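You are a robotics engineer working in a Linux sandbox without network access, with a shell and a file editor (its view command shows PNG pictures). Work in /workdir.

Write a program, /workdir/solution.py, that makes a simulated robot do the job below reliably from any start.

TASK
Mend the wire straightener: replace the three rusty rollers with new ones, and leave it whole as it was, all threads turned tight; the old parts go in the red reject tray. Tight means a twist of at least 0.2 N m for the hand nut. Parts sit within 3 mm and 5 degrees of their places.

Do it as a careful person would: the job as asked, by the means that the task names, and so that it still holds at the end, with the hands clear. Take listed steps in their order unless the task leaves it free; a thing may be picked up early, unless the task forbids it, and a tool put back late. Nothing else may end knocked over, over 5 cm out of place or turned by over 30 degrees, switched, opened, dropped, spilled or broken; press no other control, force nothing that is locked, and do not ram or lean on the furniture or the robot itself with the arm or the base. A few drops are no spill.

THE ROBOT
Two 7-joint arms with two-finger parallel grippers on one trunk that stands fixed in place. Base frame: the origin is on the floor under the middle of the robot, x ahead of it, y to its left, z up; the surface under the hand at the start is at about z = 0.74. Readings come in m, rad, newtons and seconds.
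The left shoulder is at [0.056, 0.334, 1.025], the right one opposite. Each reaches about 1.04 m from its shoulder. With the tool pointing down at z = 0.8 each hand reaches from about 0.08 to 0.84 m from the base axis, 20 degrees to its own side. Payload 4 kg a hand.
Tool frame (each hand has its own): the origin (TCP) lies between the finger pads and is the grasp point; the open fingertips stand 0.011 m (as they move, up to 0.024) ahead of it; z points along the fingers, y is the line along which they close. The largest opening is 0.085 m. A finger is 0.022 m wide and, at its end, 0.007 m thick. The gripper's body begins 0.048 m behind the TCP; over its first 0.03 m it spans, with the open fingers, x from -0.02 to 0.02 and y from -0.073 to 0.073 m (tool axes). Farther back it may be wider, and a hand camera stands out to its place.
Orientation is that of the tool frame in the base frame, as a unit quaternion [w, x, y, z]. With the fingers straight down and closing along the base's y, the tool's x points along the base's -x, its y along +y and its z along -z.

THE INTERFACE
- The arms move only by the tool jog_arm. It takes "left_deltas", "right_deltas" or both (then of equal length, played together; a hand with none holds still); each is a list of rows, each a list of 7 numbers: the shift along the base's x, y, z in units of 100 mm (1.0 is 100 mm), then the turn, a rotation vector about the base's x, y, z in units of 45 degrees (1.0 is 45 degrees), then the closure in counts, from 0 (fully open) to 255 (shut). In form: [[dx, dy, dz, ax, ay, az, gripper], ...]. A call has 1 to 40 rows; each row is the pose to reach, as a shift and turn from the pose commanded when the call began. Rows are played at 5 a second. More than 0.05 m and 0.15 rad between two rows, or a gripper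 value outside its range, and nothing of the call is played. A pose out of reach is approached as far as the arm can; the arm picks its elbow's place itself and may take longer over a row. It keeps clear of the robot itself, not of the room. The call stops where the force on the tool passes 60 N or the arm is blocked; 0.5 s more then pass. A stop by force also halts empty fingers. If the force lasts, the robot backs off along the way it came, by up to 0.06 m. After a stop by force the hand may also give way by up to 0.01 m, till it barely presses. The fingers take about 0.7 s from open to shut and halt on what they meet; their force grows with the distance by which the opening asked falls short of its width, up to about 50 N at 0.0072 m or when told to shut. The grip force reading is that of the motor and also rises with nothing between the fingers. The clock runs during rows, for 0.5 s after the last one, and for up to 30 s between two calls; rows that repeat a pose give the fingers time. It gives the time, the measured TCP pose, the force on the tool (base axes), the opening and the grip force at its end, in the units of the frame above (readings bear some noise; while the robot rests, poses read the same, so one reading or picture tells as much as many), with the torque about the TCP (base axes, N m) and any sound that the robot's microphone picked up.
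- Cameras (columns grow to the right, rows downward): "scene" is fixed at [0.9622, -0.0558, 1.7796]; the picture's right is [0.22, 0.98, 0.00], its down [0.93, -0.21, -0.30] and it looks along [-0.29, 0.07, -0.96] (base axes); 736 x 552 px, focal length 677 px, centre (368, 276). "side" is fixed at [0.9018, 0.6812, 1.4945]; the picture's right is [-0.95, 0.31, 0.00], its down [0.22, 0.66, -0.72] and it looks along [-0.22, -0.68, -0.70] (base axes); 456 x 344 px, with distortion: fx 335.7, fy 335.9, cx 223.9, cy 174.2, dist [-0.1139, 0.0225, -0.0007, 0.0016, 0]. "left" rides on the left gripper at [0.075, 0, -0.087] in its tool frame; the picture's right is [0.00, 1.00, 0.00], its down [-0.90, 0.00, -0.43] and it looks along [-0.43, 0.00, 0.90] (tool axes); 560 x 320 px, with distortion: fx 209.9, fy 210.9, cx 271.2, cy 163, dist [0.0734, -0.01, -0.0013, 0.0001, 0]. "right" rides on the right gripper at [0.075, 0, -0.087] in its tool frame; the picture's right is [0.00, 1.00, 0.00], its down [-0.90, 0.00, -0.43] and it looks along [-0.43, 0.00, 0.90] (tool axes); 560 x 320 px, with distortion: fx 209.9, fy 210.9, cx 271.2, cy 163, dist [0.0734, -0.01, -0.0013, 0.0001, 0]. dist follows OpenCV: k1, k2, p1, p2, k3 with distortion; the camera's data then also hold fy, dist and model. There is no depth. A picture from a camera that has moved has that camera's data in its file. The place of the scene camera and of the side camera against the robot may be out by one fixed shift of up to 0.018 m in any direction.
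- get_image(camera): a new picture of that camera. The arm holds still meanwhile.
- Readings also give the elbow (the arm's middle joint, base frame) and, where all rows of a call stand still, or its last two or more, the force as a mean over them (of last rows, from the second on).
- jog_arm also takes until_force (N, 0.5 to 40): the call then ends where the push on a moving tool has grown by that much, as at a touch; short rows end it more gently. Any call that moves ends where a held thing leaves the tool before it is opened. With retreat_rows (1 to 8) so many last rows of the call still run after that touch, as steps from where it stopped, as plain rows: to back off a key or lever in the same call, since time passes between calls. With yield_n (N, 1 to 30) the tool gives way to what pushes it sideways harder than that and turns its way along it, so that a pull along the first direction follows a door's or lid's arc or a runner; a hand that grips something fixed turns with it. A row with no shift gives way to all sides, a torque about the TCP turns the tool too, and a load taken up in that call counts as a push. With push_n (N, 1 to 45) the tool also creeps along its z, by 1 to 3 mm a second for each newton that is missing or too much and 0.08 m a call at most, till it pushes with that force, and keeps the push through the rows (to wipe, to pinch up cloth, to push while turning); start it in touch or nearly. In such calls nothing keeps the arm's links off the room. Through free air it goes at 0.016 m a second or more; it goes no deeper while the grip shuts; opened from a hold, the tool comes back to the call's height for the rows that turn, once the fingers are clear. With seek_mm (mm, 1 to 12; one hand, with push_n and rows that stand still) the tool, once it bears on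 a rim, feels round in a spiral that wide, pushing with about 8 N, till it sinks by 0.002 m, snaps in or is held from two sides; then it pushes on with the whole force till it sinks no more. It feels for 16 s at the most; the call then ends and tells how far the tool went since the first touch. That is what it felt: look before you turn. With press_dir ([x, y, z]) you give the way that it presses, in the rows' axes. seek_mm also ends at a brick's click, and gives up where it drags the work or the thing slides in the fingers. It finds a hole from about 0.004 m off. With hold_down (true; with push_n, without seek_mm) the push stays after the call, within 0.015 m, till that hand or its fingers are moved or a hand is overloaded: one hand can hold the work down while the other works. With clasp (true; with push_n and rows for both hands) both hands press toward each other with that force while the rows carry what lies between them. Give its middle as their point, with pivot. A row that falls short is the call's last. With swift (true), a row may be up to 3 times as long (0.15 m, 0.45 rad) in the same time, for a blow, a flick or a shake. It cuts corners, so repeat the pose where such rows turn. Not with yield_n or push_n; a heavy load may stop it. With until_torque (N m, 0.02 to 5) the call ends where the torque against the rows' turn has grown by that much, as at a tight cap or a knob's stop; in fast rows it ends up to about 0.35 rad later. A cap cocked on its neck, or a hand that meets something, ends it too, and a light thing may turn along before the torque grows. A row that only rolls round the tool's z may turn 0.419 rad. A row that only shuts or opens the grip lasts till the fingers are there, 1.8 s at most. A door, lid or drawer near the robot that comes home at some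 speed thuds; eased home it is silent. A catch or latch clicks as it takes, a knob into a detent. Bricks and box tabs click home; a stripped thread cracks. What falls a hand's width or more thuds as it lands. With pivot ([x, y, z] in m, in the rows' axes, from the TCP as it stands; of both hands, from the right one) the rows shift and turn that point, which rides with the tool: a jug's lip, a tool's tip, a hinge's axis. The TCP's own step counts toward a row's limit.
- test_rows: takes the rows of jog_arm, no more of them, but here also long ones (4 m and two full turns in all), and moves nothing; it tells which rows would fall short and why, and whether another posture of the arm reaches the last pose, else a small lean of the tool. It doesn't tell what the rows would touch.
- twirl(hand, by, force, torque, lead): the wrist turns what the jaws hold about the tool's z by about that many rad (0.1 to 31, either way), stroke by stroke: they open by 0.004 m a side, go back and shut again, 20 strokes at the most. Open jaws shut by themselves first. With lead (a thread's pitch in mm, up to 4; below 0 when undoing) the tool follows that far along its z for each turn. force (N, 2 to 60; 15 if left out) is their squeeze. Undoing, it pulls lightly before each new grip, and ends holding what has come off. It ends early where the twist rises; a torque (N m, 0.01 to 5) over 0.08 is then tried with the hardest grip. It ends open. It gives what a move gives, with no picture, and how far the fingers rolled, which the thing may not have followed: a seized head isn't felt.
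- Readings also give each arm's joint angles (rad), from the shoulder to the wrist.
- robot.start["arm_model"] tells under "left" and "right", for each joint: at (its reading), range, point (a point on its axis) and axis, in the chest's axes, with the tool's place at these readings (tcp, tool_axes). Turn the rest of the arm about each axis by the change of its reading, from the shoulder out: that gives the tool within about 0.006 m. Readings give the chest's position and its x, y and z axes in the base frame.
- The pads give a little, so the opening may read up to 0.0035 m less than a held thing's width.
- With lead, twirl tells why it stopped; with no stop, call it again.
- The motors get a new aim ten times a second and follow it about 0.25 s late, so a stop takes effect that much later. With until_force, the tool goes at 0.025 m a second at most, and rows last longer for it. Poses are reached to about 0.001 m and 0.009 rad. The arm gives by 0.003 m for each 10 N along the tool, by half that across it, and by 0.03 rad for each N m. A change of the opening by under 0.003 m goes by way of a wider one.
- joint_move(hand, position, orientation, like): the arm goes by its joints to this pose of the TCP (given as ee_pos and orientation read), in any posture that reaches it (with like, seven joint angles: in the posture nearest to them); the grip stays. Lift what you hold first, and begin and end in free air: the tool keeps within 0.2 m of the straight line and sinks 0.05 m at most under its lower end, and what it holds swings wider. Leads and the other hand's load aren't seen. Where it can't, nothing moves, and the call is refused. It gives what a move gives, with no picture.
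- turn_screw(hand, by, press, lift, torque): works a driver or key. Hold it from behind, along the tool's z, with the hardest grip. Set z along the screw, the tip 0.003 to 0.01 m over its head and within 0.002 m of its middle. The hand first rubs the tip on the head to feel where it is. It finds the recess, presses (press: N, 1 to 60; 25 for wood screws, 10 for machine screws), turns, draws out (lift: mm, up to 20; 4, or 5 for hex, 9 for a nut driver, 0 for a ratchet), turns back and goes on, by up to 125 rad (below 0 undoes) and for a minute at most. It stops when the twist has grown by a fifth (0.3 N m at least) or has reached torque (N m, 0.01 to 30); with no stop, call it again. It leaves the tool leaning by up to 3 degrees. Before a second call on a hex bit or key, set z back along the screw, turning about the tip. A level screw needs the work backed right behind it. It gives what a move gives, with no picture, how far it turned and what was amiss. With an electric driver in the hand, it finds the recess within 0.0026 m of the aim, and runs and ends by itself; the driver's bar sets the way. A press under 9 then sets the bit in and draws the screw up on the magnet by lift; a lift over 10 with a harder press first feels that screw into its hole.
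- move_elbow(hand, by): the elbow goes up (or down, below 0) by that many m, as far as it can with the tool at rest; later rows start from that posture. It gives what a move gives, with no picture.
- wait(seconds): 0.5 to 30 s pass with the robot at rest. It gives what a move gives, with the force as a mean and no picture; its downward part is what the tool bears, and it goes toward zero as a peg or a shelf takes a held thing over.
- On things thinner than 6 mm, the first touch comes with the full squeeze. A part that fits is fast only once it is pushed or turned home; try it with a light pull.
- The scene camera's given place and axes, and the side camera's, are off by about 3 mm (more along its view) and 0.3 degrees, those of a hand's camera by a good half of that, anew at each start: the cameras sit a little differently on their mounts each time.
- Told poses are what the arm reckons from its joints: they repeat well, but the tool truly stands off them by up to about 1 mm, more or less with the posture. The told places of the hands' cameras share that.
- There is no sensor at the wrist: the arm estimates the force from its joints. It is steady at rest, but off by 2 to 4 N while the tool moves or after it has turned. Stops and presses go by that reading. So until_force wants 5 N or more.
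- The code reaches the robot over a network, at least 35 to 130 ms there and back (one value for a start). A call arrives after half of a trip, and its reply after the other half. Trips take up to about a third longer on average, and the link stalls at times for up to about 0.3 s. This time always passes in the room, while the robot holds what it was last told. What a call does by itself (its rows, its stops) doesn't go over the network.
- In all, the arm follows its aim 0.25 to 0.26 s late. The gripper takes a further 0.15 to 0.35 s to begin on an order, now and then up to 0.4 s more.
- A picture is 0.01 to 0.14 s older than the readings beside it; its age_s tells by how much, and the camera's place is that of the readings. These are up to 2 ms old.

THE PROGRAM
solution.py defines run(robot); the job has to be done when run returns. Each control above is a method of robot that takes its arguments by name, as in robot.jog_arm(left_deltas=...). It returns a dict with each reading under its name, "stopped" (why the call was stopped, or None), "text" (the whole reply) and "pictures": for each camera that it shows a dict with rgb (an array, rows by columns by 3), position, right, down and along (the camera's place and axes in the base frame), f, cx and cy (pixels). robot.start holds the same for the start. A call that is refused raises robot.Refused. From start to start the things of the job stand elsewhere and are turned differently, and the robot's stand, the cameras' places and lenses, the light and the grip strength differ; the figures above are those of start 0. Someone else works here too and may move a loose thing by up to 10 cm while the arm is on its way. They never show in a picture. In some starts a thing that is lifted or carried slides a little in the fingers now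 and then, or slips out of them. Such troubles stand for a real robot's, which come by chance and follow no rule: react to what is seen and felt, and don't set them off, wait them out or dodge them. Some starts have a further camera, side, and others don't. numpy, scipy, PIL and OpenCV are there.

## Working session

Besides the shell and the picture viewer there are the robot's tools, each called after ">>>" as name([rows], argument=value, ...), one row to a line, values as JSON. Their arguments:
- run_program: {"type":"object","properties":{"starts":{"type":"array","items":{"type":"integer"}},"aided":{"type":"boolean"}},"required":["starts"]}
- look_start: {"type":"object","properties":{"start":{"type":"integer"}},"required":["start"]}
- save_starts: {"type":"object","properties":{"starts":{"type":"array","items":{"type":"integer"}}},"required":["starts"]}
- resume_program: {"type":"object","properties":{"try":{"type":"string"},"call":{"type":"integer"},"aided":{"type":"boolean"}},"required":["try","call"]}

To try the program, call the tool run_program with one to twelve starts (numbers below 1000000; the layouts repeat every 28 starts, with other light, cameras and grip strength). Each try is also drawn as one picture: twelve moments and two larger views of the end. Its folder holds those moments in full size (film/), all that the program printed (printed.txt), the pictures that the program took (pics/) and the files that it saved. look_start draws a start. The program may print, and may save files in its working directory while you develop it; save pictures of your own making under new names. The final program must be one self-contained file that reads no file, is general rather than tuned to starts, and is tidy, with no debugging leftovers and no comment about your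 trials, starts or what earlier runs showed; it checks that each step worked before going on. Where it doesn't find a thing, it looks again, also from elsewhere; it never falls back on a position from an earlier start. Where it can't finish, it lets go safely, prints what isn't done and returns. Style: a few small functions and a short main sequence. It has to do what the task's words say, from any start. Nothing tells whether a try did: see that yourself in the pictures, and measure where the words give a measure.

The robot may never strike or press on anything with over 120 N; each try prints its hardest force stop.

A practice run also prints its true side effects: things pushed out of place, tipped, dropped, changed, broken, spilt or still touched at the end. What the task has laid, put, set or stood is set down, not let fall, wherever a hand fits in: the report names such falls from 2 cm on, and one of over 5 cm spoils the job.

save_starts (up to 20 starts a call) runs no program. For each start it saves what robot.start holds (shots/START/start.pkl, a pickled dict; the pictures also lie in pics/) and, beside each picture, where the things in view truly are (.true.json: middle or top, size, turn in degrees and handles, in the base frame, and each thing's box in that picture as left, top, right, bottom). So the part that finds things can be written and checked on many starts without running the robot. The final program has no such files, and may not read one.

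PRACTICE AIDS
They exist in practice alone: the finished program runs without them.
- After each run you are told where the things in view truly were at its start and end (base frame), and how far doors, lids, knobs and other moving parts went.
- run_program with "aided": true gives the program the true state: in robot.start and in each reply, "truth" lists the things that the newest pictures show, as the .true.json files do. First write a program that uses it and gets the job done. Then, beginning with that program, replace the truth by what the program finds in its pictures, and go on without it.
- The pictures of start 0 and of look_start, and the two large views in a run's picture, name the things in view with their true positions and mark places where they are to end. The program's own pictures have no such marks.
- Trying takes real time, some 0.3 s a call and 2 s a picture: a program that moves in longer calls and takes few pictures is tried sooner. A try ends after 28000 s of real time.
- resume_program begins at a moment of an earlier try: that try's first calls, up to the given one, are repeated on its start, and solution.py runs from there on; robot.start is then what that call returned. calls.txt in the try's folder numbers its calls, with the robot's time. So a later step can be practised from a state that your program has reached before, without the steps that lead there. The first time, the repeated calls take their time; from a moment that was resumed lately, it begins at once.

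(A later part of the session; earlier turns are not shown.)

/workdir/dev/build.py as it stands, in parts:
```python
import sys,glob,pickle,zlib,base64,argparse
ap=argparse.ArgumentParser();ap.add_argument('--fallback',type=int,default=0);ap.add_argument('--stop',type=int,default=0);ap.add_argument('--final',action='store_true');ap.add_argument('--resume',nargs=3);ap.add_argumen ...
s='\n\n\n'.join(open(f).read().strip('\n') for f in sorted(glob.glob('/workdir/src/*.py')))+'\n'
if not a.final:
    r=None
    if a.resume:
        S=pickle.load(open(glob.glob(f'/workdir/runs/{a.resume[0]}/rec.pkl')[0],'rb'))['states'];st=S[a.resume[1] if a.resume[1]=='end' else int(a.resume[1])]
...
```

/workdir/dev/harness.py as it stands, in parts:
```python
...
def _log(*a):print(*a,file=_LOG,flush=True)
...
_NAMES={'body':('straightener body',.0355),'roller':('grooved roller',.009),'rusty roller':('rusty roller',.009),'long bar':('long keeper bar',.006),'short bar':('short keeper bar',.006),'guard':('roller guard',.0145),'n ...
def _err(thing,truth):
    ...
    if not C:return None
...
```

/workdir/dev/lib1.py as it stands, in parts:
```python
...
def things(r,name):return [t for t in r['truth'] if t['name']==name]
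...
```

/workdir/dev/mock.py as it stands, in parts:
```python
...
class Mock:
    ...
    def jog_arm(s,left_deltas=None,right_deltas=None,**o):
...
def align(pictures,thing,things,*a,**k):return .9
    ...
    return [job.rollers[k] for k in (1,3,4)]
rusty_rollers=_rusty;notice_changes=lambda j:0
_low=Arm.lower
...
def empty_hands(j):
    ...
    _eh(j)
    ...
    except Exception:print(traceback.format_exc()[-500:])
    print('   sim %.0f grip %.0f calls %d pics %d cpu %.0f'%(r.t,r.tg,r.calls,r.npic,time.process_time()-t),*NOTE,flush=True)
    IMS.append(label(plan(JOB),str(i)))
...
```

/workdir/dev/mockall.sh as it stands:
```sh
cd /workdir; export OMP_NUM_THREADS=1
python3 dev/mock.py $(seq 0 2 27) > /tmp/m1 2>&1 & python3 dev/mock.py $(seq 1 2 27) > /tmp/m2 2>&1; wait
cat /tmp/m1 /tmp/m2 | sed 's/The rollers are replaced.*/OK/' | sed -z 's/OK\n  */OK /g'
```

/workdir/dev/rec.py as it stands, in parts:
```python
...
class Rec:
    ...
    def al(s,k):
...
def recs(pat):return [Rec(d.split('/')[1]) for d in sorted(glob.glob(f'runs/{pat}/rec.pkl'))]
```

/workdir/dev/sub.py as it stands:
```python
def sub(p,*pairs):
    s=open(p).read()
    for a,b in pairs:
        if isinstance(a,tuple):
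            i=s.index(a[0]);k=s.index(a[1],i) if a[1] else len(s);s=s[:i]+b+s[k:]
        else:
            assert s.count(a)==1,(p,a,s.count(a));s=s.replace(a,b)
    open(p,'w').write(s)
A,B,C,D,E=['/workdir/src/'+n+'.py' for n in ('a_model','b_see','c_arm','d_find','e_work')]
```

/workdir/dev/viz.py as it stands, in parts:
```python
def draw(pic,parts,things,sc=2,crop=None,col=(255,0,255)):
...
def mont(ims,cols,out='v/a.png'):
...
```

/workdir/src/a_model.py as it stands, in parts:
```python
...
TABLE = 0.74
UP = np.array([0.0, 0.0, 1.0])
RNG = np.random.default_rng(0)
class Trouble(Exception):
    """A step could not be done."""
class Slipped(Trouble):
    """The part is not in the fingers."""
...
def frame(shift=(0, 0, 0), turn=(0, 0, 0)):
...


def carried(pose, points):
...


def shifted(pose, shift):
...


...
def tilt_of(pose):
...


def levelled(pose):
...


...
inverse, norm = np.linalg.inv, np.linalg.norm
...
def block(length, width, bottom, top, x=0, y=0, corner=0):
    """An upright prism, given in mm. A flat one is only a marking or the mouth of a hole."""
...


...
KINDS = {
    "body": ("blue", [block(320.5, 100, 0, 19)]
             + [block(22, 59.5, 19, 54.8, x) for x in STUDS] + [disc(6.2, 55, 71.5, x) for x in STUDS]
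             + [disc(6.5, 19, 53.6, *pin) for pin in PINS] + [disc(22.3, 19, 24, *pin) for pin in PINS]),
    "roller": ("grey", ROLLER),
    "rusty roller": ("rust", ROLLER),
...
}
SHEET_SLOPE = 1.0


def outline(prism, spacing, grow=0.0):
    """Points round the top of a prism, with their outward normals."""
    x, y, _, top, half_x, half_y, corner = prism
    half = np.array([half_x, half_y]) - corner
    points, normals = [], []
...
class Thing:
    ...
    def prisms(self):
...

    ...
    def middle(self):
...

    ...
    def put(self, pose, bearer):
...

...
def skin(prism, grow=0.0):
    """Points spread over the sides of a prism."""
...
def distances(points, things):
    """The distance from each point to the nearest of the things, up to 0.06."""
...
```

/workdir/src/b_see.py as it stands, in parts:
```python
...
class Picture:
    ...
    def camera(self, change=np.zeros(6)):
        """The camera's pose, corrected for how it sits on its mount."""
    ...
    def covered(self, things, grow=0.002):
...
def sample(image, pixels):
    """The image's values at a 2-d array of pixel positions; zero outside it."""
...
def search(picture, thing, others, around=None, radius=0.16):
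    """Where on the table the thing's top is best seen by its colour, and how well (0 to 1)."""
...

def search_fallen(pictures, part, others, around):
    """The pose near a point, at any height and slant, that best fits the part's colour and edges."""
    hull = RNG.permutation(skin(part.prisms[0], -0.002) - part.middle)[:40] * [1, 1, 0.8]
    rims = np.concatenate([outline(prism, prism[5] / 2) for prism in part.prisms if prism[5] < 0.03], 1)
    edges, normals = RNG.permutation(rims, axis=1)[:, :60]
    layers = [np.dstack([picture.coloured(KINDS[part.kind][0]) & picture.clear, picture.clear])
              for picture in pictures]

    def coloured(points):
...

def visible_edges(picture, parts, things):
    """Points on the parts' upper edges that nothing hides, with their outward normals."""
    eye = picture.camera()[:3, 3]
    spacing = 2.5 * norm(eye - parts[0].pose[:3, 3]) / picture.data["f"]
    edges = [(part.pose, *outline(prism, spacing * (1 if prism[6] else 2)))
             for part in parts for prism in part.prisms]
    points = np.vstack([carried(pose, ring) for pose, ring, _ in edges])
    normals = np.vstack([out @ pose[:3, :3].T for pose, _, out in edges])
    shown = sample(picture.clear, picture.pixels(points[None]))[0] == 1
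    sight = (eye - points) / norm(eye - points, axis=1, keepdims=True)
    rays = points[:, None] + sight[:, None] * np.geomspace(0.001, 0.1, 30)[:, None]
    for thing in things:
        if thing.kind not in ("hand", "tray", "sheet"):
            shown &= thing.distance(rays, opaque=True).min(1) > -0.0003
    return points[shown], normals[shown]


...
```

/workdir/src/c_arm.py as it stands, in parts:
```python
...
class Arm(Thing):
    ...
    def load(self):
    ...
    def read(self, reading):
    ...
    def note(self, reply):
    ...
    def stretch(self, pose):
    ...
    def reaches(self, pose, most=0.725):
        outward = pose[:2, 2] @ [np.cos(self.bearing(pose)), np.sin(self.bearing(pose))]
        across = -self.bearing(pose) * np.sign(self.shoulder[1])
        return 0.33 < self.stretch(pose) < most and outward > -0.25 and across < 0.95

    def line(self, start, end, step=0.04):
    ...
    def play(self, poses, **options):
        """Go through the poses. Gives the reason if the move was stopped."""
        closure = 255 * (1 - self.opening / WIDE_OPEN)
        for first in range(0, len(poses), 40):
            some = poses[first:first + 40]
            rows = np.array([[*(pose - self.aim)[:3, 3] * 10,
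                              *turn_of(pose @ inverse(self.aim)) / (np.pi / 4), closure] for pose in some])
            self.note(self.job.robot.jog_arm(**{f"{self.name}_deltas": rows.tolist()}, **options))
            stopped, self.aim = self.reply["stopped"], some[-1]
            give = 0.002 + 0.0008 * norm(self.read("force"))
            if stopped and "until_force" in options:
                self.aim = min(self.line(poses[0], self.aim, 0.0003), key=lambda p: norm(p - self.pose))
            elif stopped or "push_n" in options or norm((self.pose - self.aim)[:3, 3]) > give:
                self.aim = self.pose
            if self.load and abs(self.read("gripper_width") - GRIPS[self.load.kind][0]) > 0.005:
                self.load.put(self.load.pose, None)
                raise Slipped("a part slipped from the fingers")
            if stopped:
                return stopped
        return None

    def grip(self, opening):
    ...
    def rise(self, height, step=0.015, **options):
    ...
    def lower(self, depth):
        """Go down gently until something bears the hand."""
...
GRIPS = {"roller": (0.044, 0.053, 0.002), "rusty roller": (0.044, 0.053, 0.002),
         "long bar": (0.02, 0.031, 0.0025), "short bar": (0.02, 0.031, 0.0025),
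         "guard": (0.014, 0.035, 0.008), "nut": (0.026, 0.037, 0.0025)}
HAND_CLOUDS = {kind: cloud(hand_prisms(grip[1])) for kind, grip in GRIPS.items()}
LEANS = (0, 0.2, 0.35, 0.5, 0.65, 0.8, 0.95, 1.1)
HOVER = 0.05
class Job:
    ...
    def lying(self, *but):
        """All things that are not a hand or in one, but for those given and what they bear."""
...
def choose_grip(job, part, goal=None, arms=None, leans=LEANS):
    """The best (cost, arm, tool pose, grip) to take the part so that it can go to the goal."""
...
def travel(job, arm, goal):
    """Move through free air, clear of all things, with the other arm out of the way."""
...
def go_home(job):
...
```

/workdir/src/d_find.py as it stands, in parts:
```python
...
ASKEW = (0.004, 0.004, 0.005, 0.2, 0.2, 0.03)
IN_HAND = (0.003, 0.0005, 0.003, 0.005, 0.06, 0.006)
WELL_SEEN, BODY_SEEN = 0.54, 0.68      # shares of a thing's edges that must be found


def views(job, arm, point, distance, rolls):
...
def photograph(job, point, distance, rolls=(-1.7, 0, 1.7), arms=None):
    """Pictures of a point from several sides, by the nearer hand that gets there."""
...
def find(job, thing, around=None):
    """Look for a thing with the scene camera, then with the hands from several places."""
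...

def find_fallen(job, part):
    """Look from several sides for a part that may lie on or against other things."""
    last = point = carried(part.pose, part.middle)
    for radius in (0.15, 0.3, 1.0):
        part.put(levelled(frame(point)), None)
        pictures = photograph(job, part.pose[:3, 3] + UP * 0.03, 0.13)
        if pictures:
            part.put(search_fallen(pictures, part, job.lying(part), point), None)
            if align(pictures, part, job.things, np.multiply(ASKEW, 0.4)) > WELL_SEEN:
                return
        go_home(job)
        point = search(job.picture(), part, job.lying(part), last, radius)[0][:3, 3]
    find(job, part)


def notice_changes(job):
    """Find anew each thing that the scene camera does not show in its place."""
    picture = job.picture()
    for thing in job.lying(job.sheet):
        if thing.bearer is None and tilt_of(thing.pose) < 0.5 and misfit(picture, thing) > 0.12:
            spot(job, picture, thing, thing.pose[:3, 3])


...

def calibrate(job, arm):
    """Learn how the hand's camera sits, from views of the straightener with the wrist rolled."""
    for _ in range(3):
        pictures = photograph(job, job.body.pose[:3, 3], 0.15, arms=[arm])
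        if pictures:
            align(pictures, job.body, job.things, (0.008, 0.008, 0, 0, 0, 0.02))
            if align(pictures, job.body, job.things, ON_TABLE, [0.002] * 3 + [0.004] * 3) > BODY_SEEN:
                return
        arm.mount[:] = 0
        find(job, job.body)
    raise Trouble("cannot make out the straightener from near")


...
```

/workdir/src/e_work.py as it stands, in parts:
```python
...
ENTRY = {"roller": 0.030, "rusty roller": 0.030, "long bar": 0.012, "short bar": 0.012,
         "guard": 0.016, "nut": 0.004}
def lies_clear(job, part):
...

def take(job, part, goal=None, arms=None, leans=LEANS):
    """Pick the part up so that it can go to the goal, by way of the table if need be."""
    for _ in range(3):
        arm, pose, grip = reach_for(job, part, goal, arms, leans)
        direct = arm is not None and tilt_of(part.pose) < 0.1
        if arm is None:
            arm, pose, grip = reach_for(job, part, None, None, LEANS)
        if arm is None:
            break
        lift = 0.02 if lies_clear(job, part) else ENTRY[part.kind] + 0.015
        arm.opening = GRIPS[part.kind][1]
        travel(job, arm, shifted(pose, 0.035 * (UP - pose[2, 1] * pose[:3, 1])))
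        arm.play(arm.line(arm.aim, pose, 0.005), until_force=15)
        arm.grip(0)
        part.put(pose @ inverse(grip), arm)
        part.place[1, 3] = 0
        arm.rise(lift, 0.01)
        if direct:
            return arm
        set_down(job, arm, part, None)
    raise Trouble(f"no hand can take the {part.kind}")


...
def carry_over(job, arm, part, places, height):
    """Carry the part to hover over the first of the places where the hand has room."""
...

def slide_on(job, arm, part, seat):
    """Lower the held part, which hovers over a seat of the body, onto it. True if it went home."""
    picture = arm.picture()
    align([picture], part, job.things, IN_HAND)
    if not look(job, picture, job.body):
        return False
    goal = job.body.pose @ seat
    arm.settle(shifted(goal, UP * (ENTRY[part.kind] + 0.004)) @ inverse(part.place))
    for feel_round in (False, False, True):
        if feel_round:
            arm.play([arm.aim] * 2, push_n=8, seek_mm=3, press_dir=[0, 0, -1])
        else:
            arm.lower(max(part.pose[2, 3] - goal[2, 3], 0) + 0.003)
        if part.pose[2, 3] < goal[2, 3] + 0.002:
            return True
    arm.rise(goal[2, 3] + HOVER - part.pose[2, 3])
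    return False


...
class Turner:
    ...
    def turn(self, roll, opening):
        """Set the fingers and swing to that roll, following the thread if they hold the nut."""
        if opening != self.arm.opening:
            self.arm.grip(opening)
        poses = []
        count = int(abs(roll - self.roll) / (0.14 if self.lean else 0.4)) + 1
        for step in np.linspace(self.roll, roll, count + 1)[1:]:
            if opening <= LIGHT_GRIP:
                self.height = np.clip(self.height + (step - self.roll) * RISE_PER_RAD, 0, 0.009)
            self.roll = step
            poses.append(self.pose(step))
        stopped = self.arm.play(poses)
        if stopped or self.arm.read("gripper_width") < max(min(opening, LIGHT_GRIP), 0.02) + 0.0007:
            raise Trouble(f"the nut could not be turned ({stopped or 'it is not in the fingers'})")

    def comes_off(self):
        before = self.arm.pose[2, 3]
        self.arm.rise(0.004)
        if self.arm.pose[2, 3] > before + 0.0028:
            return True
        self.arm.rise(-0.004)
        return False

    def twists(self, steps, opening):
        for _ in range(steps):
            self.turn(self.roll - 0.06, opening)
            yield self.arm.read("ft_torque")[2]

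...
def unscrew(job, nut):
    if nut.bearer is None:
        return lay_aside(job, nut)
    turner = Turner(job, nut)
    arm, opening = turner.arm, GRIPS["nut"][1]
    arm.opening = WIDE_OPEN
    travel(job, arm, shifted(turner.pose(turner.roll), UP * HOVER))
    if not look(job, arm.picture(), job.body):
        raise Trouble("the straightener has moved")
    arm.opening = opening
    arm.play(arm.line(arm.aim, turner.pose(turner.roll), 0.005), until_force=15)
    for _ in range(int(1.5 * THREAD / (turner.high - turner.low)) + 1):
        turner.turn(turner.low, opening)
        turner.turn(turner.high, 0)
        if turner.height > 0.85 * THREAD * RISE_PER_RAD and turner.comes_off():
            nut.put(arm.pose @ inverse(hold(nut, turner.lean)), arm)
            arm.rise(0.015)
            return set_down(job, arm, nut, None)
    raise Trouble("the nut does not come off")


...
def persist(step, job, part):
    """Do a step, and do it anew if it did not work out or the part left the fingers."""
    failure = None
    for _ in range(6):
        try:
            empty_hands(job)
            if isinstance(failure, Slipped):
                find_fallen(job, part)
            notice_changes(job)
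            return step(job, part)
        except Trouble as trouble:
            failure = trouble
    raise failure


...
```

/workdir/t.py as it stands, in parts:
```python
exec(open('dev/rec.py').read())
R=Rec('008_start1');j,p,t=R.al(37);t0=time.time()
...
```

View /workdir/v/a.png

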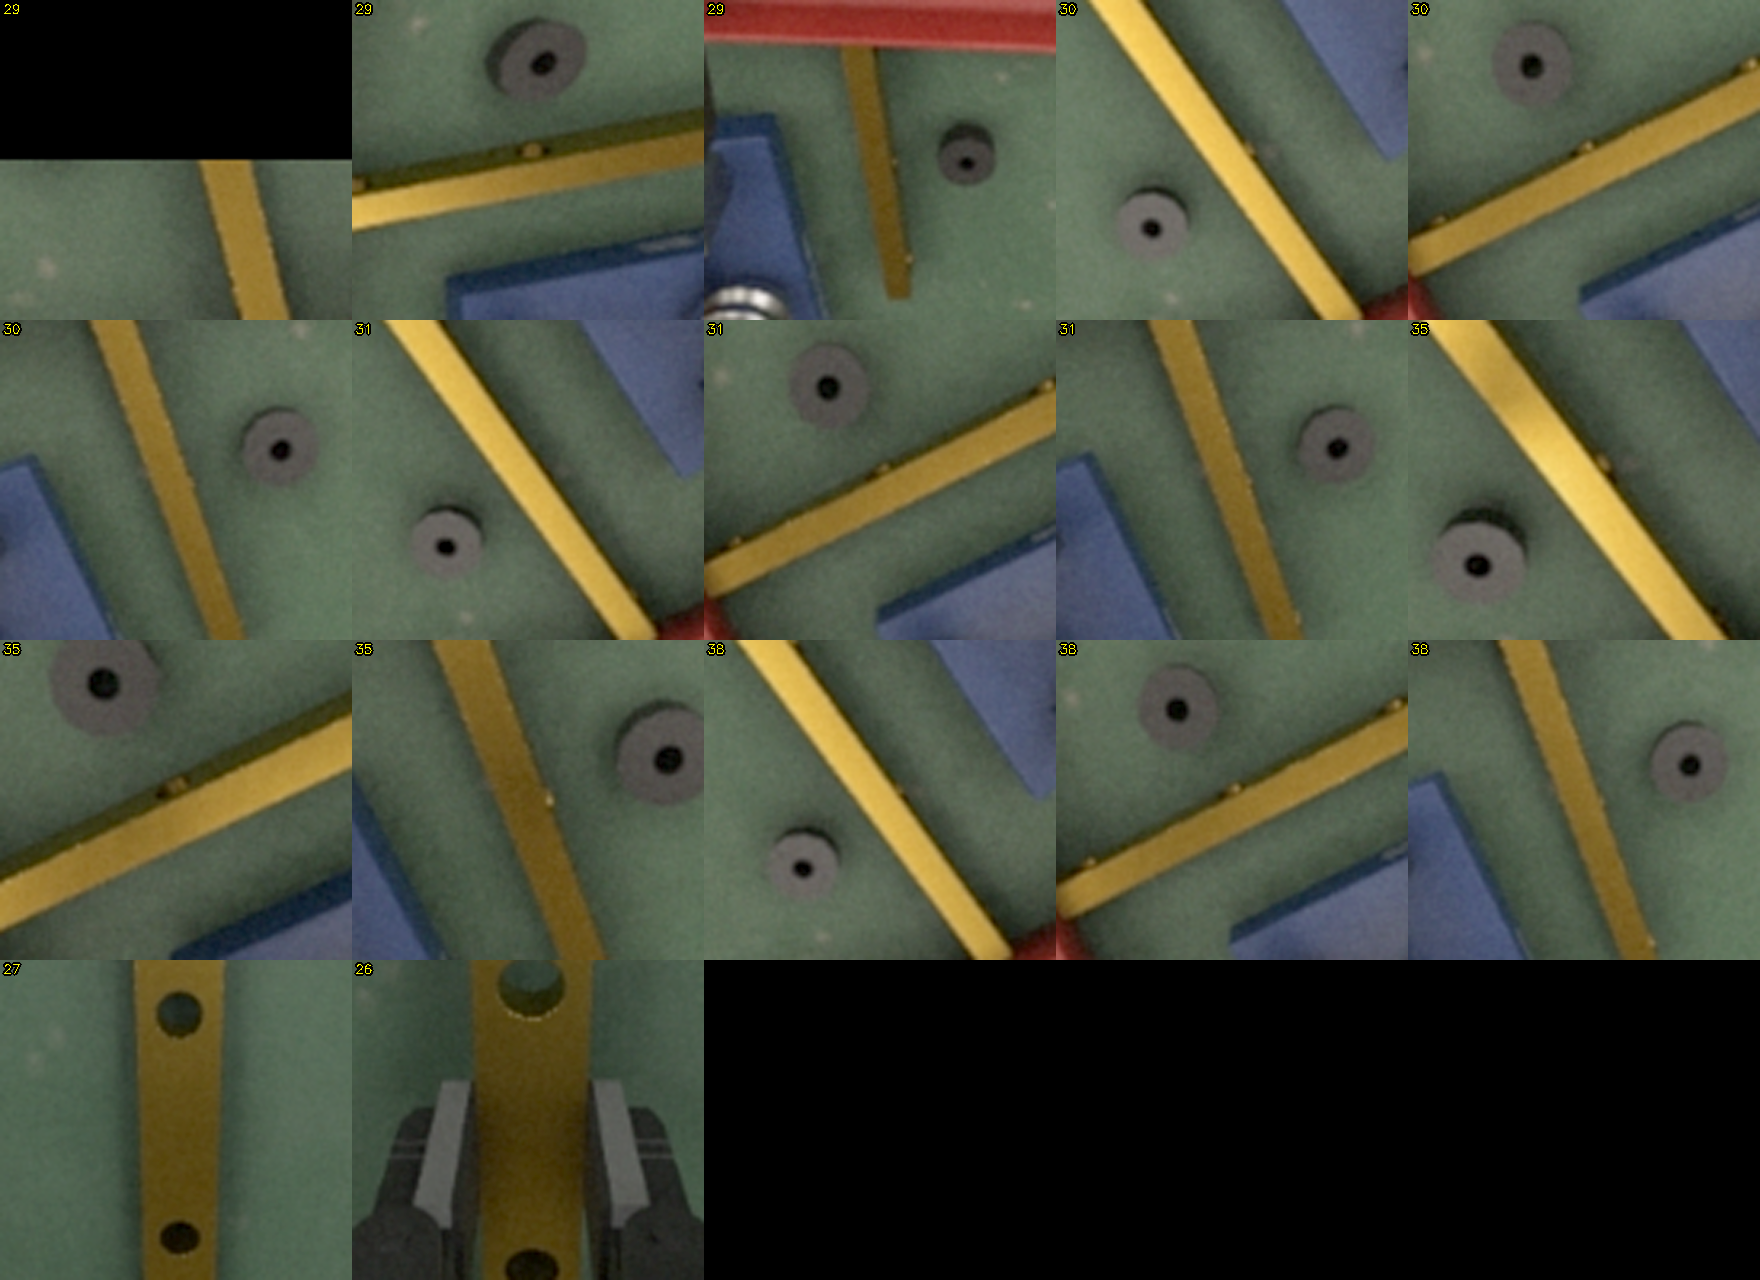

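```bash
cd /workdir && cat > /tmp/e.py <<'E'
exec(open('dev/sub.py').read())
sub(A,('''SHEET_SLOPE = 1.0
''','''SHEET_SLOPE = 1.0

# Parts with two like faces. One that stands on edge is handled as a block of its size.
TWO_FACED = ("roller", "rusty roller", "long bar", "short bar", "nut")
KINDS.update({f"{kind} on edge": (colour, [block(2000 * first[4], 1000 * first[3], 0, 2000 * first[5])])
              for kind, (colour, (first, *_)) in KINDS.items() if kind in TWO_FACED})
'''))
sub(B,(('def search_fallen','def visible_edges'),'''def grain(picture):
    """For each pixel, how clearly an edge runs there, as a vector at twice the edge's angle."""
    slope = np.gradient(picture.shade, axis=0) - 1j * np.gradient(picture.shade, axis=1)
    field = (slope ** 2).sum(-1) / ((abs(slope) ** 2).sum(-1) + 0.05) * picture.clear
    return cv2.GaussianBlur(np.float32(np.dstack([field.real, field.imag])), (0, 0), 0.8)


def resting_guesses(part, others, around, coloured):
    """Middles and quaternions near a point: flat or on edge on the table, or leaning higher up."""
    guesses = []
    for roll, height, wobble in ((0, part.middle[2], 0), (np.pi / 2, part.prisms[0][5], 0), (0, 0.05, 1)):
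        extent = np.array([0.14, 0.14, 0.045 * wobble])
        middles = RNG.uniform(-extent, extent, (20000, 3)) + [*around[:2], TABLE + height]
        for scatter in (0.006, 0.003):
            likely = coloured(middles[:, None] + RNG.normal(size=(8, 3)) * part.prisms[0][5] / 3) ** 4
            likely = likely * (distances(middles, others) > -0.004) + 1e-9
            middles = RNG.normal(RNG.choice(middles, 8000, p=likely / likely.sum()), scatter * np.sign(extent))
        angles = RNG.normal([0, 0, roll], [9, wobble * (0.3 if part.round else 0.15), wobble * 0.5], (8000, 3))
        if part.kind in TWO_FACED or not roll:
            guesses.append(np.hstack([middles, Rotation.from_euler("ZYX", angles).as_quat()]))
    return guesses


def search_fallen(pictures, part, others, around):
    """A few poses near a point, at any height and slant, that fit the part's colour and edges."""
    hull = RNG.permutation(skin(part.prisms[0], -0.002) - part.middle)[:40] * [1, 1, 0.8]
    rims = [(*outline(prism, min(prism[5], 0.02) / 2), prism[3] > prism[2]) for prism in part.prisms]
    rims = np.vstack([np.stack([ring - part.middle, out, out * outer], 1) for ring, out, outer in rims])
    if part.kind in TWO_FACED:
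        rims = np.vstack([rims, rims * [1, 1, -1]])
    edges, normals, sides = RNG.permutation(rims)[:100].swapaxes(0, 1)
    layers = [np.float32(np.dstack([picture.coloured(KINDS[part.kind][0]) & picture.clear, picture.clear,
                                    grain(picture)])) for picture in pictures]

    def coloured(points):
        seen, known, *_ = sum(sample(layer, picture.pixels(points)).mean(1)
                              for layer, picture in zip(layers, pictures)).T
        return seen / np.maximum(known, 1.5)

    def score(poses):
        axes, middles = Rotation.from_quat(poses[:, 3:]).inv().as_matrix(), poses[:, None, :3]
        body, points = hull @ axes + middles, edges @ axes + middles
        ahead = points + 1e-4 * np.cross(UP, normals) @ axes
        found = expected = 0
        for layer, picture in zip(layers, pictures):
            eye = (axes * (picture.camera()[:3, 3] - middles)).sum(-1)
            shown = (eye[:, 2:] * edges[:, 2] > 0) | (eye @ sides.T > 0)
            pixels = picture.pixels(points)
            angle = 2 * np.angle((picture.pixels(ahead) - pixels) @ [1, 1j])
            _, known, cos, sin = np.moveaxis(sample(layer, pixels), -1, 0)
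            found += (shown * (cos * np.cos(angle) + sin * np.sin(angle))).mean(1)
            expected += (shown * known).mean(1)
        sunk = (distances(body[:, :16], others) < 0) | (body[:, :16, 2] < TABLE)
        return 0.5 * coloured(body) + found / np.maximum(expected, 1.0) - sunk.mean(1)

    sizes = np.repeat([0.003, 0.002 / part.prisms[0][4]], [3, 4])
    for poses in resting_guesses(part, others, around, coloured):
        for scatter in 0.8 ** np.arange(10):
            poses = poses[np.argsort(-score(poses))[:int(4 + 120 * scatter ** 2)]]
            steps = RNG.normal(size=(len(poses), 16, 7)) * sizes * np.sign(np.arange(16))[:, None]
            trials = poses[:, None] + scatter * steps
            poses = trials[np.arange(len(poses)), score(trials.reshape(-1, 7)).reshape(-1, 16).argmax(1)]
        best = poses[score(poses).argmax()]
        yield frame(best[:3], Rotation.from_quat(best[3:]).as_rotvec()) @ frame(-part.middle), score(poses).max()


'''),
('''    edges = [(part.pose, *outline(prism, spacing * (1 if prism[6] else 2)))
             for part in parts for prism in part.prisms]
''','''    faces = [(part.pose, part) for part in parts]
    faces += [(pose @ frame(2 * part.middle, [np.pi, 0, 0]), part) for pose, part in faces
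              if part.kind in TWO_FACED and pose[2, 2] < 0.8]
    edges = [(pose, *outline(prism, spacing * (1 if prism[6] else 2)))
             for pose, part in faces for prism in part.prisms]
'''))
E
python3 /tmp/e.py
cat > dev/t_fallen.py <<'E'
exec(open('dev/rec.py').read())
# all multi-view records x loose parts in view
import os
part=int(os.environ.get('P',0));NP=int(os.environ.get('NP',1));c=0
for R in [r for p in sys.argv[1:] for r in recs(p)]:
    done=set()
    for k,a in enumerate(R.A):
        if len(a['pics'])<3 or a['pics'][0] in done or 'calibrate' in a['who']:continue
        done.add(a['pics'][0]);j,p,_=R.al(k);mid=np.mean([q.camera()[:3,3] for q in p],0)
        for t in j.things:
            if t.kind in GRIPS and t.bearer is None:
                e=_err(t,R.truth)
                if e is None:continue
                tr=carried(t.pose,UP*_NAMES[t.kind][1])-e[:3]/1000
                if norm((tr-mid)[:2])>.2 or norm(e[:3])>30:continue
                c+=1
                if c%NP!=part:continue
                P=t.pose;t0=time.process_time();o=[]
                for pose,s in search_fallen(p,t,j.lying(t),tr+RNG.uniform(-.08,.08,3)):
                    t.put(pose,None);q=align(p,t,j.things,np.multiply(ASKEW,.4));e=_err(t,R.truth)
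                    o.append('s%.2f q%.2f d%4.1f t%2.0f'%(s,q,norm(e[:3]),e[4]))
                print(R.name,k,'%-10s'%t.kind,'tilt%2.0f'%e[5],'|',' | '.join(o),'cpu %.0f'%(time.process_time()-t0),flush=True);t.put(P,None)
E
export OMP_NUM_THREADS=1; NP=2 P=0 python3 dev/t_fallen.py '009*' > /tmp/f0 2>&1 & NP=2 P=1 python3 dev/t_fallen.py '009*' > /tmp/f1 2>&1; wait; cat /tmp/f0 /tmp/f1 | sort -k3,4
```

```text
009_start14 29 nut        tilt 0 | s1.07 q0.86 d 0.8 t 2 | s0.94 q0.84 d 0.4 t 5 | s1.06 q0.86 d 0.8 t 2 cpu 3
009_start14 30 nut        tilt 0 | s1.11 q0.79 d 0.7 t 1 | s1.07 q0.80 d 0.7 t 4 | s1.07 q0.80 d 1.5 t 6 cpu 3
009_start14 31 nut        tilt 0 | s1.08 q0.80 d 1.2 t 2 | s1.07 q0.73 d 1.1 t 2 | s1.09 q0.80 d 1.1 t 3 cpu 3
009_start14 33 nut        tilt 0 | s1.13 q0.84 d 0.6 t 1 | s1.09 q0.74 d 0.4 t 1 | s1.12 q0.84 d 0.7 t 2 cpu 3
009_start14 36 nut        tilt 0 | s1.09 q0.82 d 0.7 t 1 | s1.03 q0.81 d 1.4 t 9 | s1.08 q0.82 d 0.9 t 2 cpu 3
009_start14 37 nut        tilt 0 | s1.10 q0.82 d 0.7 t 2 | s1.09 q0.83 d 0.8 t 4 | s0.96 q0.50 d172.1 t40 cpu 3
009_start14 38 nut        tilt 0 | s1.11 q0.80 d 0.8 t 2 | s0.99 q0.74 d 0.9 t 2 | s0.99 q0.60 d171.0 t47 cpu 3
009_start27 55 roller     tilt 0 | s1.28 q0.82 d 1.3 t 1 | s0.95 q0.82 d 1.4 t 2 | s1.29 q0.82 d 1.3 t 2 cpu 4
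009_start14 29 short bar  tilt90 | s0.62 q0.37 d 7.9 t 8 | s0.96 q0.66 d18.5 t86 | s0.93 q0.56 d16.7 t65 cpu 4
009_start14 30 short bar  tilt90 | s0.78 q0.36 d 6.1 t 2 | s1.19 q0.71 d 2.3 t88 | s1.16 q0.67 d 2.3 t88 cpu 4
009_start14 31 short bar  tilt90 | s0.81 q0.35 d 3.3 t17 | s1.18 q0.68 d 3.8 t88 | s0.97 q0.57 d17.7 t81 cpu 4
009_start14 33 short bar  tilt90 | s0.66 q0.38 d 6.3 t19 | s1.04 q0.64 d 3.5 t89 | s0.78 q0.52 d 7.4 t71 cpu 4
009_start14 36 short bar  tilt90 | s0.72 q0.29 d 3.5 t14 | s1.18 q0.70 d 3.8 t79 | s1.08 q0.62 d 5.1 t89 cpu 4
009_start14 37 short bar  tilt90 | s0.75 q0.41 d 3.5 t 7 | s1.20 q0.64 d 2.4 t87 | s1.03 q0.65 d 7.4 t89 cpu 4
009_start14 38 short bar  tilt90 | s0.72 q0.37 d 3.6 t 7 | s1.14 q0.70 d 2.6 t88 | s0.98 q0.55 d13.5 t77 cpu 4
009_start27 55 short bar  tilt 0 | s0.31 q0.34 d45.8 t16 | s0.48 q0.51 d166.7 t80 | s0.75 q0.64 d162.1 t43 cpu 3
```

```bash
cd /workdir && cat > /tmp/t.py <<'E'
exec(open('dev/rec.py').read())
ims=[]
for name,k,ti,off in (('009_start14',38,17,(-.2,-.1,0)),('009_start27',55,14,(0,0,0)),('009_start14',38,14,(0,0,0))):
    R=Rec(name);j,p,_=R.al(k);t=j.things[ti]
    pose,s=max(search_fallen(p,t,j.lying(t),t.pose[:3,3]+off),key=lambda x:x[1]);t.put(pose,None);q=align(p,t,j.things,np.multiply(ASKEW,.4));print(s,q,t.pose[:3,3])
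    ims+=[draw(x,[t],j.things,2,(600,420)) for x in p]
mont(ims,3)
E
python3 /tmp/t.py
```

```text
1.1209129335655499 0.6762995071435718 [ 0.45 -0.04  0.77]
0.7040599222792153 0.6065364939450036 [0.5  0.38 0.79]
1.1190633516056274 0.6809570220918554 [0.61 0.11 0.75]
```

View /workdir/v/a.png

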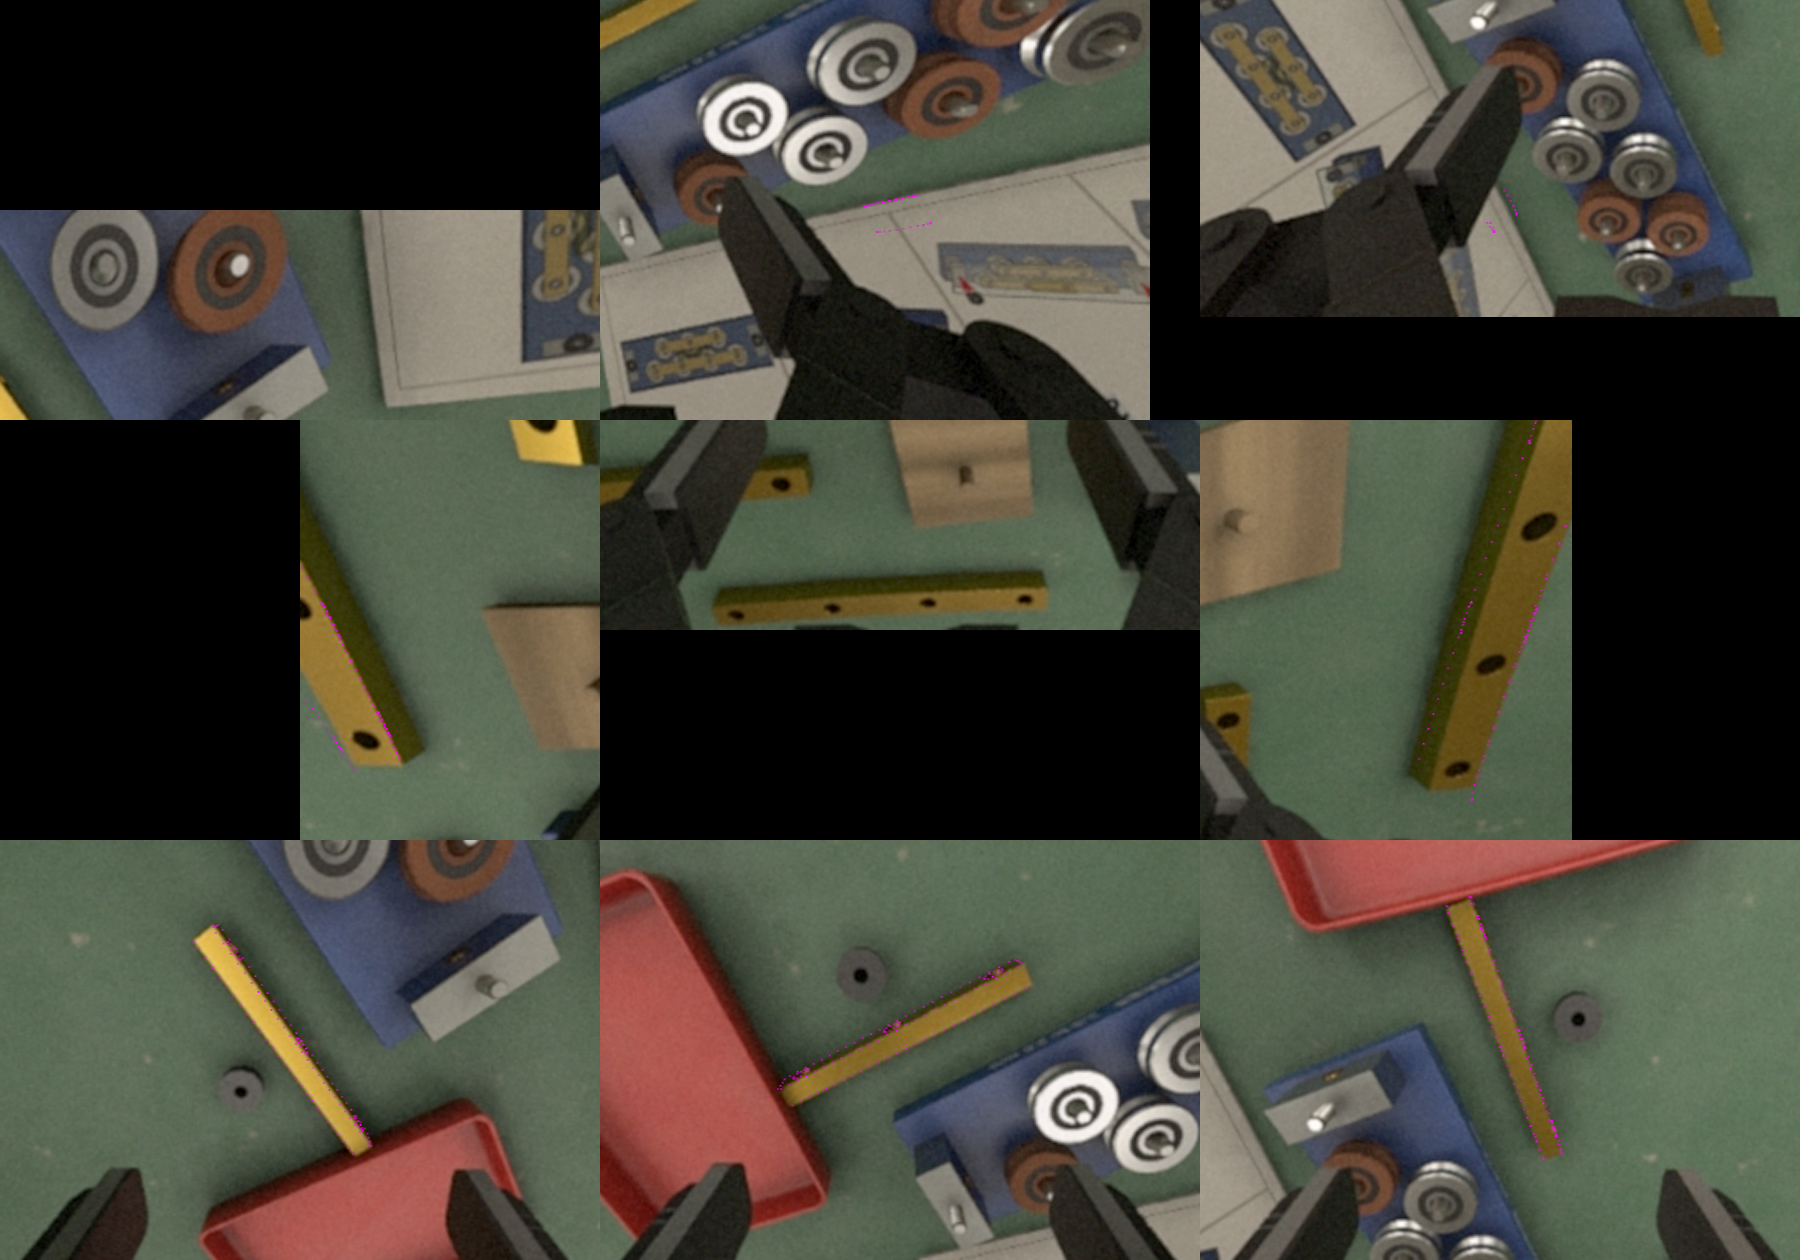

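```bash
cd /workdir && cat > /tmp/e.py <<'E'
exec(open('dev/sub.py').read())
sub(B,(('def grain(','def resting_guesses'),'''def clues(picture, part, others):
    """For each pixel: the part's colour, a clear view, and an edge as a vector at twice its angle."""
    colour = KINDS[part.kind][0]
    explained = picture.covered(thing for thing in others if KINDS[thing.kind][0] in (colour, "white"))
    slope = np.gradient(picture.shade, axis=0) - 1j * np.gradient(picture.shade, axis=1)
    edge = (slope ** 2).sum(-1) / ((abs(slope) ** 2).sum(-1) + 0.05)
    layers = np.dstack([picture.coloured(colour) * (1 - 0.6 * explained), picture.clear, edge.real, edge.imag])
    return cv2.GaussianBlur(np.float32(layers * picture.clear[..., None]), (0, 0), 0.8)


'''),
('''    layers = [np.float32(np.dstack([picture.coloured(KINDS[part.kind][0]) & picture.clear, picture.clear,
                                    grain(picture)])) for picture in pictures]
''','''    layers = [clues(picture, part, others) for picture in pictures]
'''),('np.maximum(expected, 1.0)','np.maximum(expected, 1.3)'),
('''    """A few poses near a point, at any height and slant, that fit the part's colour and edges."""''','''    """A few poses near a point, at any height and slant, each with how well it fits the pictures."""'''))
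sub(C,('''            self.note(self.job.robot.jog_arm(**{f"{self.name}_deltas": rows.tolist()}, **options))
''','''            try:
                self.note(self.job.robot.jog_arm(**{f"{self.name}_deltas": rows.tolist()}, **options))
            except self.job.robot.Refused as refusal:
                raise Trouble(str(refusal)) from refusal
'''),
('''            if self.load and abs(self.read("gripper_width") - GRIPS[self.load.kind][0]) > 0.005:
                self.load.put(self.load.pose, None)
                raise Slipped("a part slipped from the fingers")
            if stopped:
                return stopped
        return None
''','''            self.check_hold(some)
            if stopped:
                return stopped
        return None

    def check_hold(self, poses):
        """A part that has left the fingers is taken to lie a little way back along the move."""
        if self.load and abs(self.read("gripper_width") - GRIPS[self.load.kind][0]) > 0.005:
            reached = np.argmin([norm(pose - self.pose) for pose in poses])
            self.load.put(poses[max(reached - 3, 0)] @ self.load.place, None)
            raise Slipped("a part slipped from the fingers")
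'''),
('''        return 0.33 < self.stretch(pose) < most and outward > -0.25 and across < 0.95
''','''        return 0.33 < self.stretch(pose) < most and outward > -0.25 and across < 0.95 and pose[2, 2] < -0.3
'''),
('''HAND_CLOUDS =''','''GRIPS.update({kind: (2 * first[5], 2 * first[5] + 0.009, 0.6 * first[3])
              for kind, (_, (first, *_)) in KINDS.items() if kind.endswith("on edge")})
HAND_CLOUDS ='''))
sub(D,(('def find_fallen','def notice_changes'),'''def find_fallen(job, part):
    """Look from several sides for a part that may lie on or against other things."""
    last = carried(part.pose, part.middle)
    part.put(levelled(part.pose), None)
    go_home(job)
    scene, others, fits, visited = job.picture(), job.lying(part), [(0, part.pose)], []
    near, far = (search(scene, part, others, last, radius)[0][:3, 3] for radius in (0.2, 1.0))
    for point in (near, last, far):
        if max(fit[0] for fit in fits) < SURE_FIT and all(norm((point - p)[:2]) > 0.04 for p in visited):
            visited.append(point)
            pictures = photograph(job, np.array([*point[:2], TABLE + 0.03]), 0.12)
            for pose, score in search_fallen(pictures, part, others, point) if pictures else []:
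                part.put(pose, None)
                fits.append((score + align(pictures, part, job.things, np.multiply(ASKEW, 0.4)), part.pose))
    score, pose = max(fits, key=lambda fit: fit[0])
    part.put(pose if pose[2, 2] > 0 else pose @ frame(2 * part.middle, [np.pi, 0, 0]), None)
    if score < FAIR_FIT:
        find(job, part)


'''),
('''WELL_SEEN, BODY_SEEN = 0.54, 0.68      # shares of a thing's edges that must be found
''','''WELL_SEEN, BODY_SEEN = 0.54, 0.68      # shares of a thing's edges that must be found
FAIR_FIT, SURE_FIT = 1.3, 1.8          # scores of a fallen part's pose, out of 2.5
'''))
sub(E,('''def take(job, part,''','''def seize(job, arm, part, pose, grip):
    """Come down round the part, shut the fingers and lift it clear."""
    lift = 0.02 if lies_clear(job, part) else ENTRY.get(part.kind, 0.02) + 0.015
    arm.opening = GRIPS[part.kind][1]
    travel(job, arm, shifted(pose, 0.035 * (UP - pose[2, 1] * pose[:3, 1])))
    arm.play(arm.line(arm.aim, pose, 0.005), until_force=15)
    arm.grip(0)
    part.put(pose @ inverse(grip), arm)
    part.place[1, 3] = 0
    arm.rise(lift, 0.01)


def take(job, part,'''),
(('''        lift = 0.02 if lies_clear(job, part) else ENTRY[part.kind]''','''        if direct:'''),'''        seize(job, arm, part, pose, grip)
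'''),
('''def slide_on(''','''def tip_over(job, part):
    """Take a block that stands on edge to a bare place, and lean it there till it lies flat."""
    _, arm, pose, grip = choose_grip(job, part)
    if arm is None:
        raise Trouble(f"no hand can take the {part.kind}")
    seize(job, arm, part, pose, grip)
    half = part.prisms[0][5]
    places = (place @ frame(turn=[-0.72 * side, 0, 0]) @ frame([0, -half * side, 0])
              for place in free_places(job, part, arm, grip) for side in (-1, 1))
    carry_over(job, arm, part, places, 0.02)
    arm.lower(0.032)
    part.put(part.pose, None)
    arm.grip(GRIPS[part.kind][1])
    arm.play(arm.line(arm.aim, arm.aim @ frame(-UP * 0.03), 0.003))
    arm.rise(HOVER)


def lay_flat(job, part):
    kind, upward = part.kind, part.pose[2, :2] * [part.round, 1]
    turned = part.pose @ frame(part.middle, UP * np.arctan2(-upward[0], upward[1]))
    part.kind = f"{kind} on edge"
    part.put(turned @ frame(turn=[-np.pi / 2, 0, 0]) @ frame(-part.middle), None)
    try:
        tip_over(job, part)
    finally:
        part.kind = kind
    find_fallen(job, part)


def slide_on('''),
(('''    def comes_off(self):''','''    def twists('''),'''    def comes_off(self):
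        """Pull lightly. A nut that is still on its thread holds the hand down."""
        idle = self.arm.read("force")[2]
        for _ in range(4):
            self.arm.rise(0.0025)
            if self.arm.read("force")[2] < idle - 7:
                self.arm.play([self.pose(self.roll)])
                return False
        return True

'''),
('''        poses = []
        count = int(abs(roll''','''        poses = [] if np.allclose(self.arm.aim, self.pose(self.roll)) else [self.pose(self.roll)]
        count = int(abs(roll'''),
('''            arm.rise(0.015)
            return set_down''','''            arm.rise(0.01)
            return set_down'''),
('''            notice_changes(job)
            return step''','''            if tilt_of(part.pose) > 0.9 and part.kind in TWO_FACED:
                lay_flat(job, part)
            notice_changes(job)
            return step'''))
s=open('dev/mock.py').read().replace('rusty_rollers=_rusty;','misfit=lambda *a:0;rusty_rollers=_rusty;');open('dev/mock.py','w').write(s)
E
python3 /tmp/e.py; python3 - <<'E'
import pickle
d=pickle.load(open('/workdir/runs/009_start14/rec.pkl','rb'));print(list(d['states']))
E
sed -n '143,158p' runs/009_start14/calls.txt | cut -c1-100
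```

```text
[23, 67, 112, 128, 145, 'end']
143 343.7 s jog_arm
144 345.3 s jog_arm
145 345.3 s get_image
146 345.5 s get_image
147 352.1 s jog_arm
148 356.0 s jog_arm
149 356.0 s get_image
150 358.1 s jog_arm
151 360.1 s jog_arm
152 361.2 s jog_arm
153 362.3 s jog_arm
154 362.4 s get_image
155 369.4 s jog_arm
156 371.3 s jog_arm
157 372.4 s jog_arm
158 374.0 s jog_arm
```

```bash
cd /workdir && cat > /tmp/e.py <<'E'
exec(open('dev/sub.py').read())
sub(E,(('def tip_over(','def slide_on('),'''def lay_flat(job, part):
    """Take a part that stands on edge to a bare place, and lean it over there till it lies flat."""
    upward = part.pose[2, :2] * [part.round, 1]
    centre = part.pose @ frame(part.middle, UP * np.arctan2(-upward[0], upward[1]))
    part.kind += ON_EDGE
    part.put(centre @ frame(turn=[-np.pi / 2, 0, 0]) @ frame(-part.middle), None)
    _, arm, pose, grip = choose_grip(job, part)
    if arm is None:
        raise Trouble(f"no hand can take the {part.kind}")
    seize(job, arm, part, pose, grip)
    leaning = (place @ frame(turn=[-0.72 * side, 0, 0]) @ frame([0, -part.prisms[0][5] * side, 0])
               for place in free_places(job, part, arm, grip) for side in (-1, 1))
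    carry_over(job, arm, part, leaning, 0.02)
    arm.lower(0.032)
    part.put(part.pose, None)
    arm.grip(GRIPS[part.kind][1])
    arm.play(arm.line(arm.aim, arm.aim @ frame(-UP * 0.03), 0.003))
    arm.rise(HOVER)
    find_fallen(job, part)


'''),('''            if isinstance(failure, Slipped):
''','''            if isinstance(failure, Slipped) or part.kind.endswith(ON_EDGE):
'''))
sub(A,('''KINDS.update({f"{kind} on edge":''','''ON_EDGE = " on edge"
KINDS.update({kind + ON_EDGE:'''))
sub(C,('kind.endswith("on edge")','kind.endswith(ON_EDGE)'))
sub(D,('''    last = carried(part.pose, part.middle)
    part.put(levelled''','''    last = carried(part.pose, part.middle)
    part.kind = part.kind.removesuffix(ON_EDGE)
    part.put(levelled'''))
E
python3 /tmp/e.py; cat > /tmp/code.py <<'E'
for a in job.arms: a.note(job.robot.start); a.aim=a.pose
job.arms[0].opening=0; T[14].put(frame([.62,.17,.8]),None); empty_hands(job); find_fallen(job,T[14]); persist(lay_aside,job,T[14])
for part,x,y,yaw in ((T[18],.66,-.40,2.8),(T[16],.66,-.50,2.2)):
    goal=frame([x,y,TABLE+part.prisms[0][5]],UP*yaw)@frame(turn=[0,np.pi/2,0])@frame(-part.middle)
    _log('== STEP stand on edge',part.kind)
    arm=take(job,part,goal);carry_over(job,arm,part,[goal],.02);arm.lower(.032);part.put(part.pose,None);arm.grip(GRIPS[part.kind][1]);arm.rise(HOVER)
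    find_fallen(job,part);persist(lambda j,p:0,job,part)
E
python3 dev/build.py --resume 009_start14 145 "$(cat /tmp/code.py)"; (bash dev/mockall.sh > /tmp/mockall.txt 2>&1 &)
```

```text
(no output)
```

>>> resume_program(try="009_start14", call=155, aided=true)

```text
start 14: the program ran to its end; ended at 529 s after 95 calls; force stops 0; side effects: none; picture: runs/010_start14/film.png
truly, at the start (base frame, m): straightener body middle [0.535, -0.028, 0.775], turned 97.0 degrees; grooved roller middle [0.527, -0.122, 0.773], turned 97.0 degrees; grooved roller middle [0.573, -0.408, 0.749], turned -67.0 degrees; grooved roller middle [0.708, -0.091, 0.749], turned -137.0 degrees; grooved roller middle [0.555, -0.025, 0.773], turned 97.0 degrees; grooved roller middle [0.511, 0.001, 0.773], turned 97.0 degrees; grooved roller middle [0.547, 0.036, 0.773], turned 97.0 degrees; grooved roller middle [0.885, -0.165, 0.758], turned -81.0 degrees; long keeper bar middle [0.515, -0.03, 0.788], turned 97.0 degrees; short keeper bar middle [0.555, -0.025, 0.788], turned 97.0 degrees; roller guard middle [0.535, -0.028, 0.809], turned 97.0 degrees; hand nut middle [0.553, -0.171, 0.808], turned 97.0 degrees; hand nut middle [0.516, 0.116, 0.808], turned 97.0 degrees; rusty roller middle [0.563, -0.086, 0.773], turned 97.0 degrees; rusty roller middle [0.519, -0.061, 0.773], turned 97.0 degrees; rusty roller middle [0.503, 0.062, 0.773], turned 97.0 degrees
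truly, at the end (base frame, m): straightener body middle [0.535, -0.028, 0.775], turned 97.0 degrees; grooved roller middle [0.527, -0.122, 0.773], turned 97.0 degrees; grooved roller middle [0.562, -0.421, 0.749], turned -67.0 degrees; grooved roller middle [0.708, -0.091, 0.749], turned -137.0 degrees; grooved roller middle [0.555, -0.025, 0.773], turned 97.0 degrees; grooved roller middle [0.511, 0.001, 0.773], turned 97.0 degrees; grooved roller middle [0.547, 0.036, 0.773], turned 97.0 degrees; grooved roller middle [0.885, -0.165, 0.758], turned -81.0 degrees; long keeper bar middle [0.471, -0.421, 0.746], turned 97.0 degrees; short keeper bar middle [0.651, 0.45, 0.746], turned 96.0 degrees; roller guard middle [0.439, 0.39, 0.754], turned 52.0 degrees; hand nut middle [0.56, -0.27, 0.748], turned 5.0 degrees; hand nut middle [0.65, 0.12, 0.748], turned 25.0 degrees; rusty roller middle [0.563, -0.086, 0.773], turned 97.0 degrees; rusty roller middle [0.519, -0.061, 0.773], turned 97.0 degrees; rusty roller middle [0.503, 0.062, 0.773], turned 97.0 degrees

    exec(_RESUME[1],globals(),{'job':job,'T':job.things})
    ~~~~^^^^^^^^^^^^^^^^^^^^^^^^^^^^^^^^^^^^^^^^^^^^^^^^^
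  File "<string>", line 6, in <module>
  File "solution.py", line 1006, in take
    raise Trouble(f"no hand can take the {part.kind}")
<run_path>.Trouble: no hand can take the roller
```

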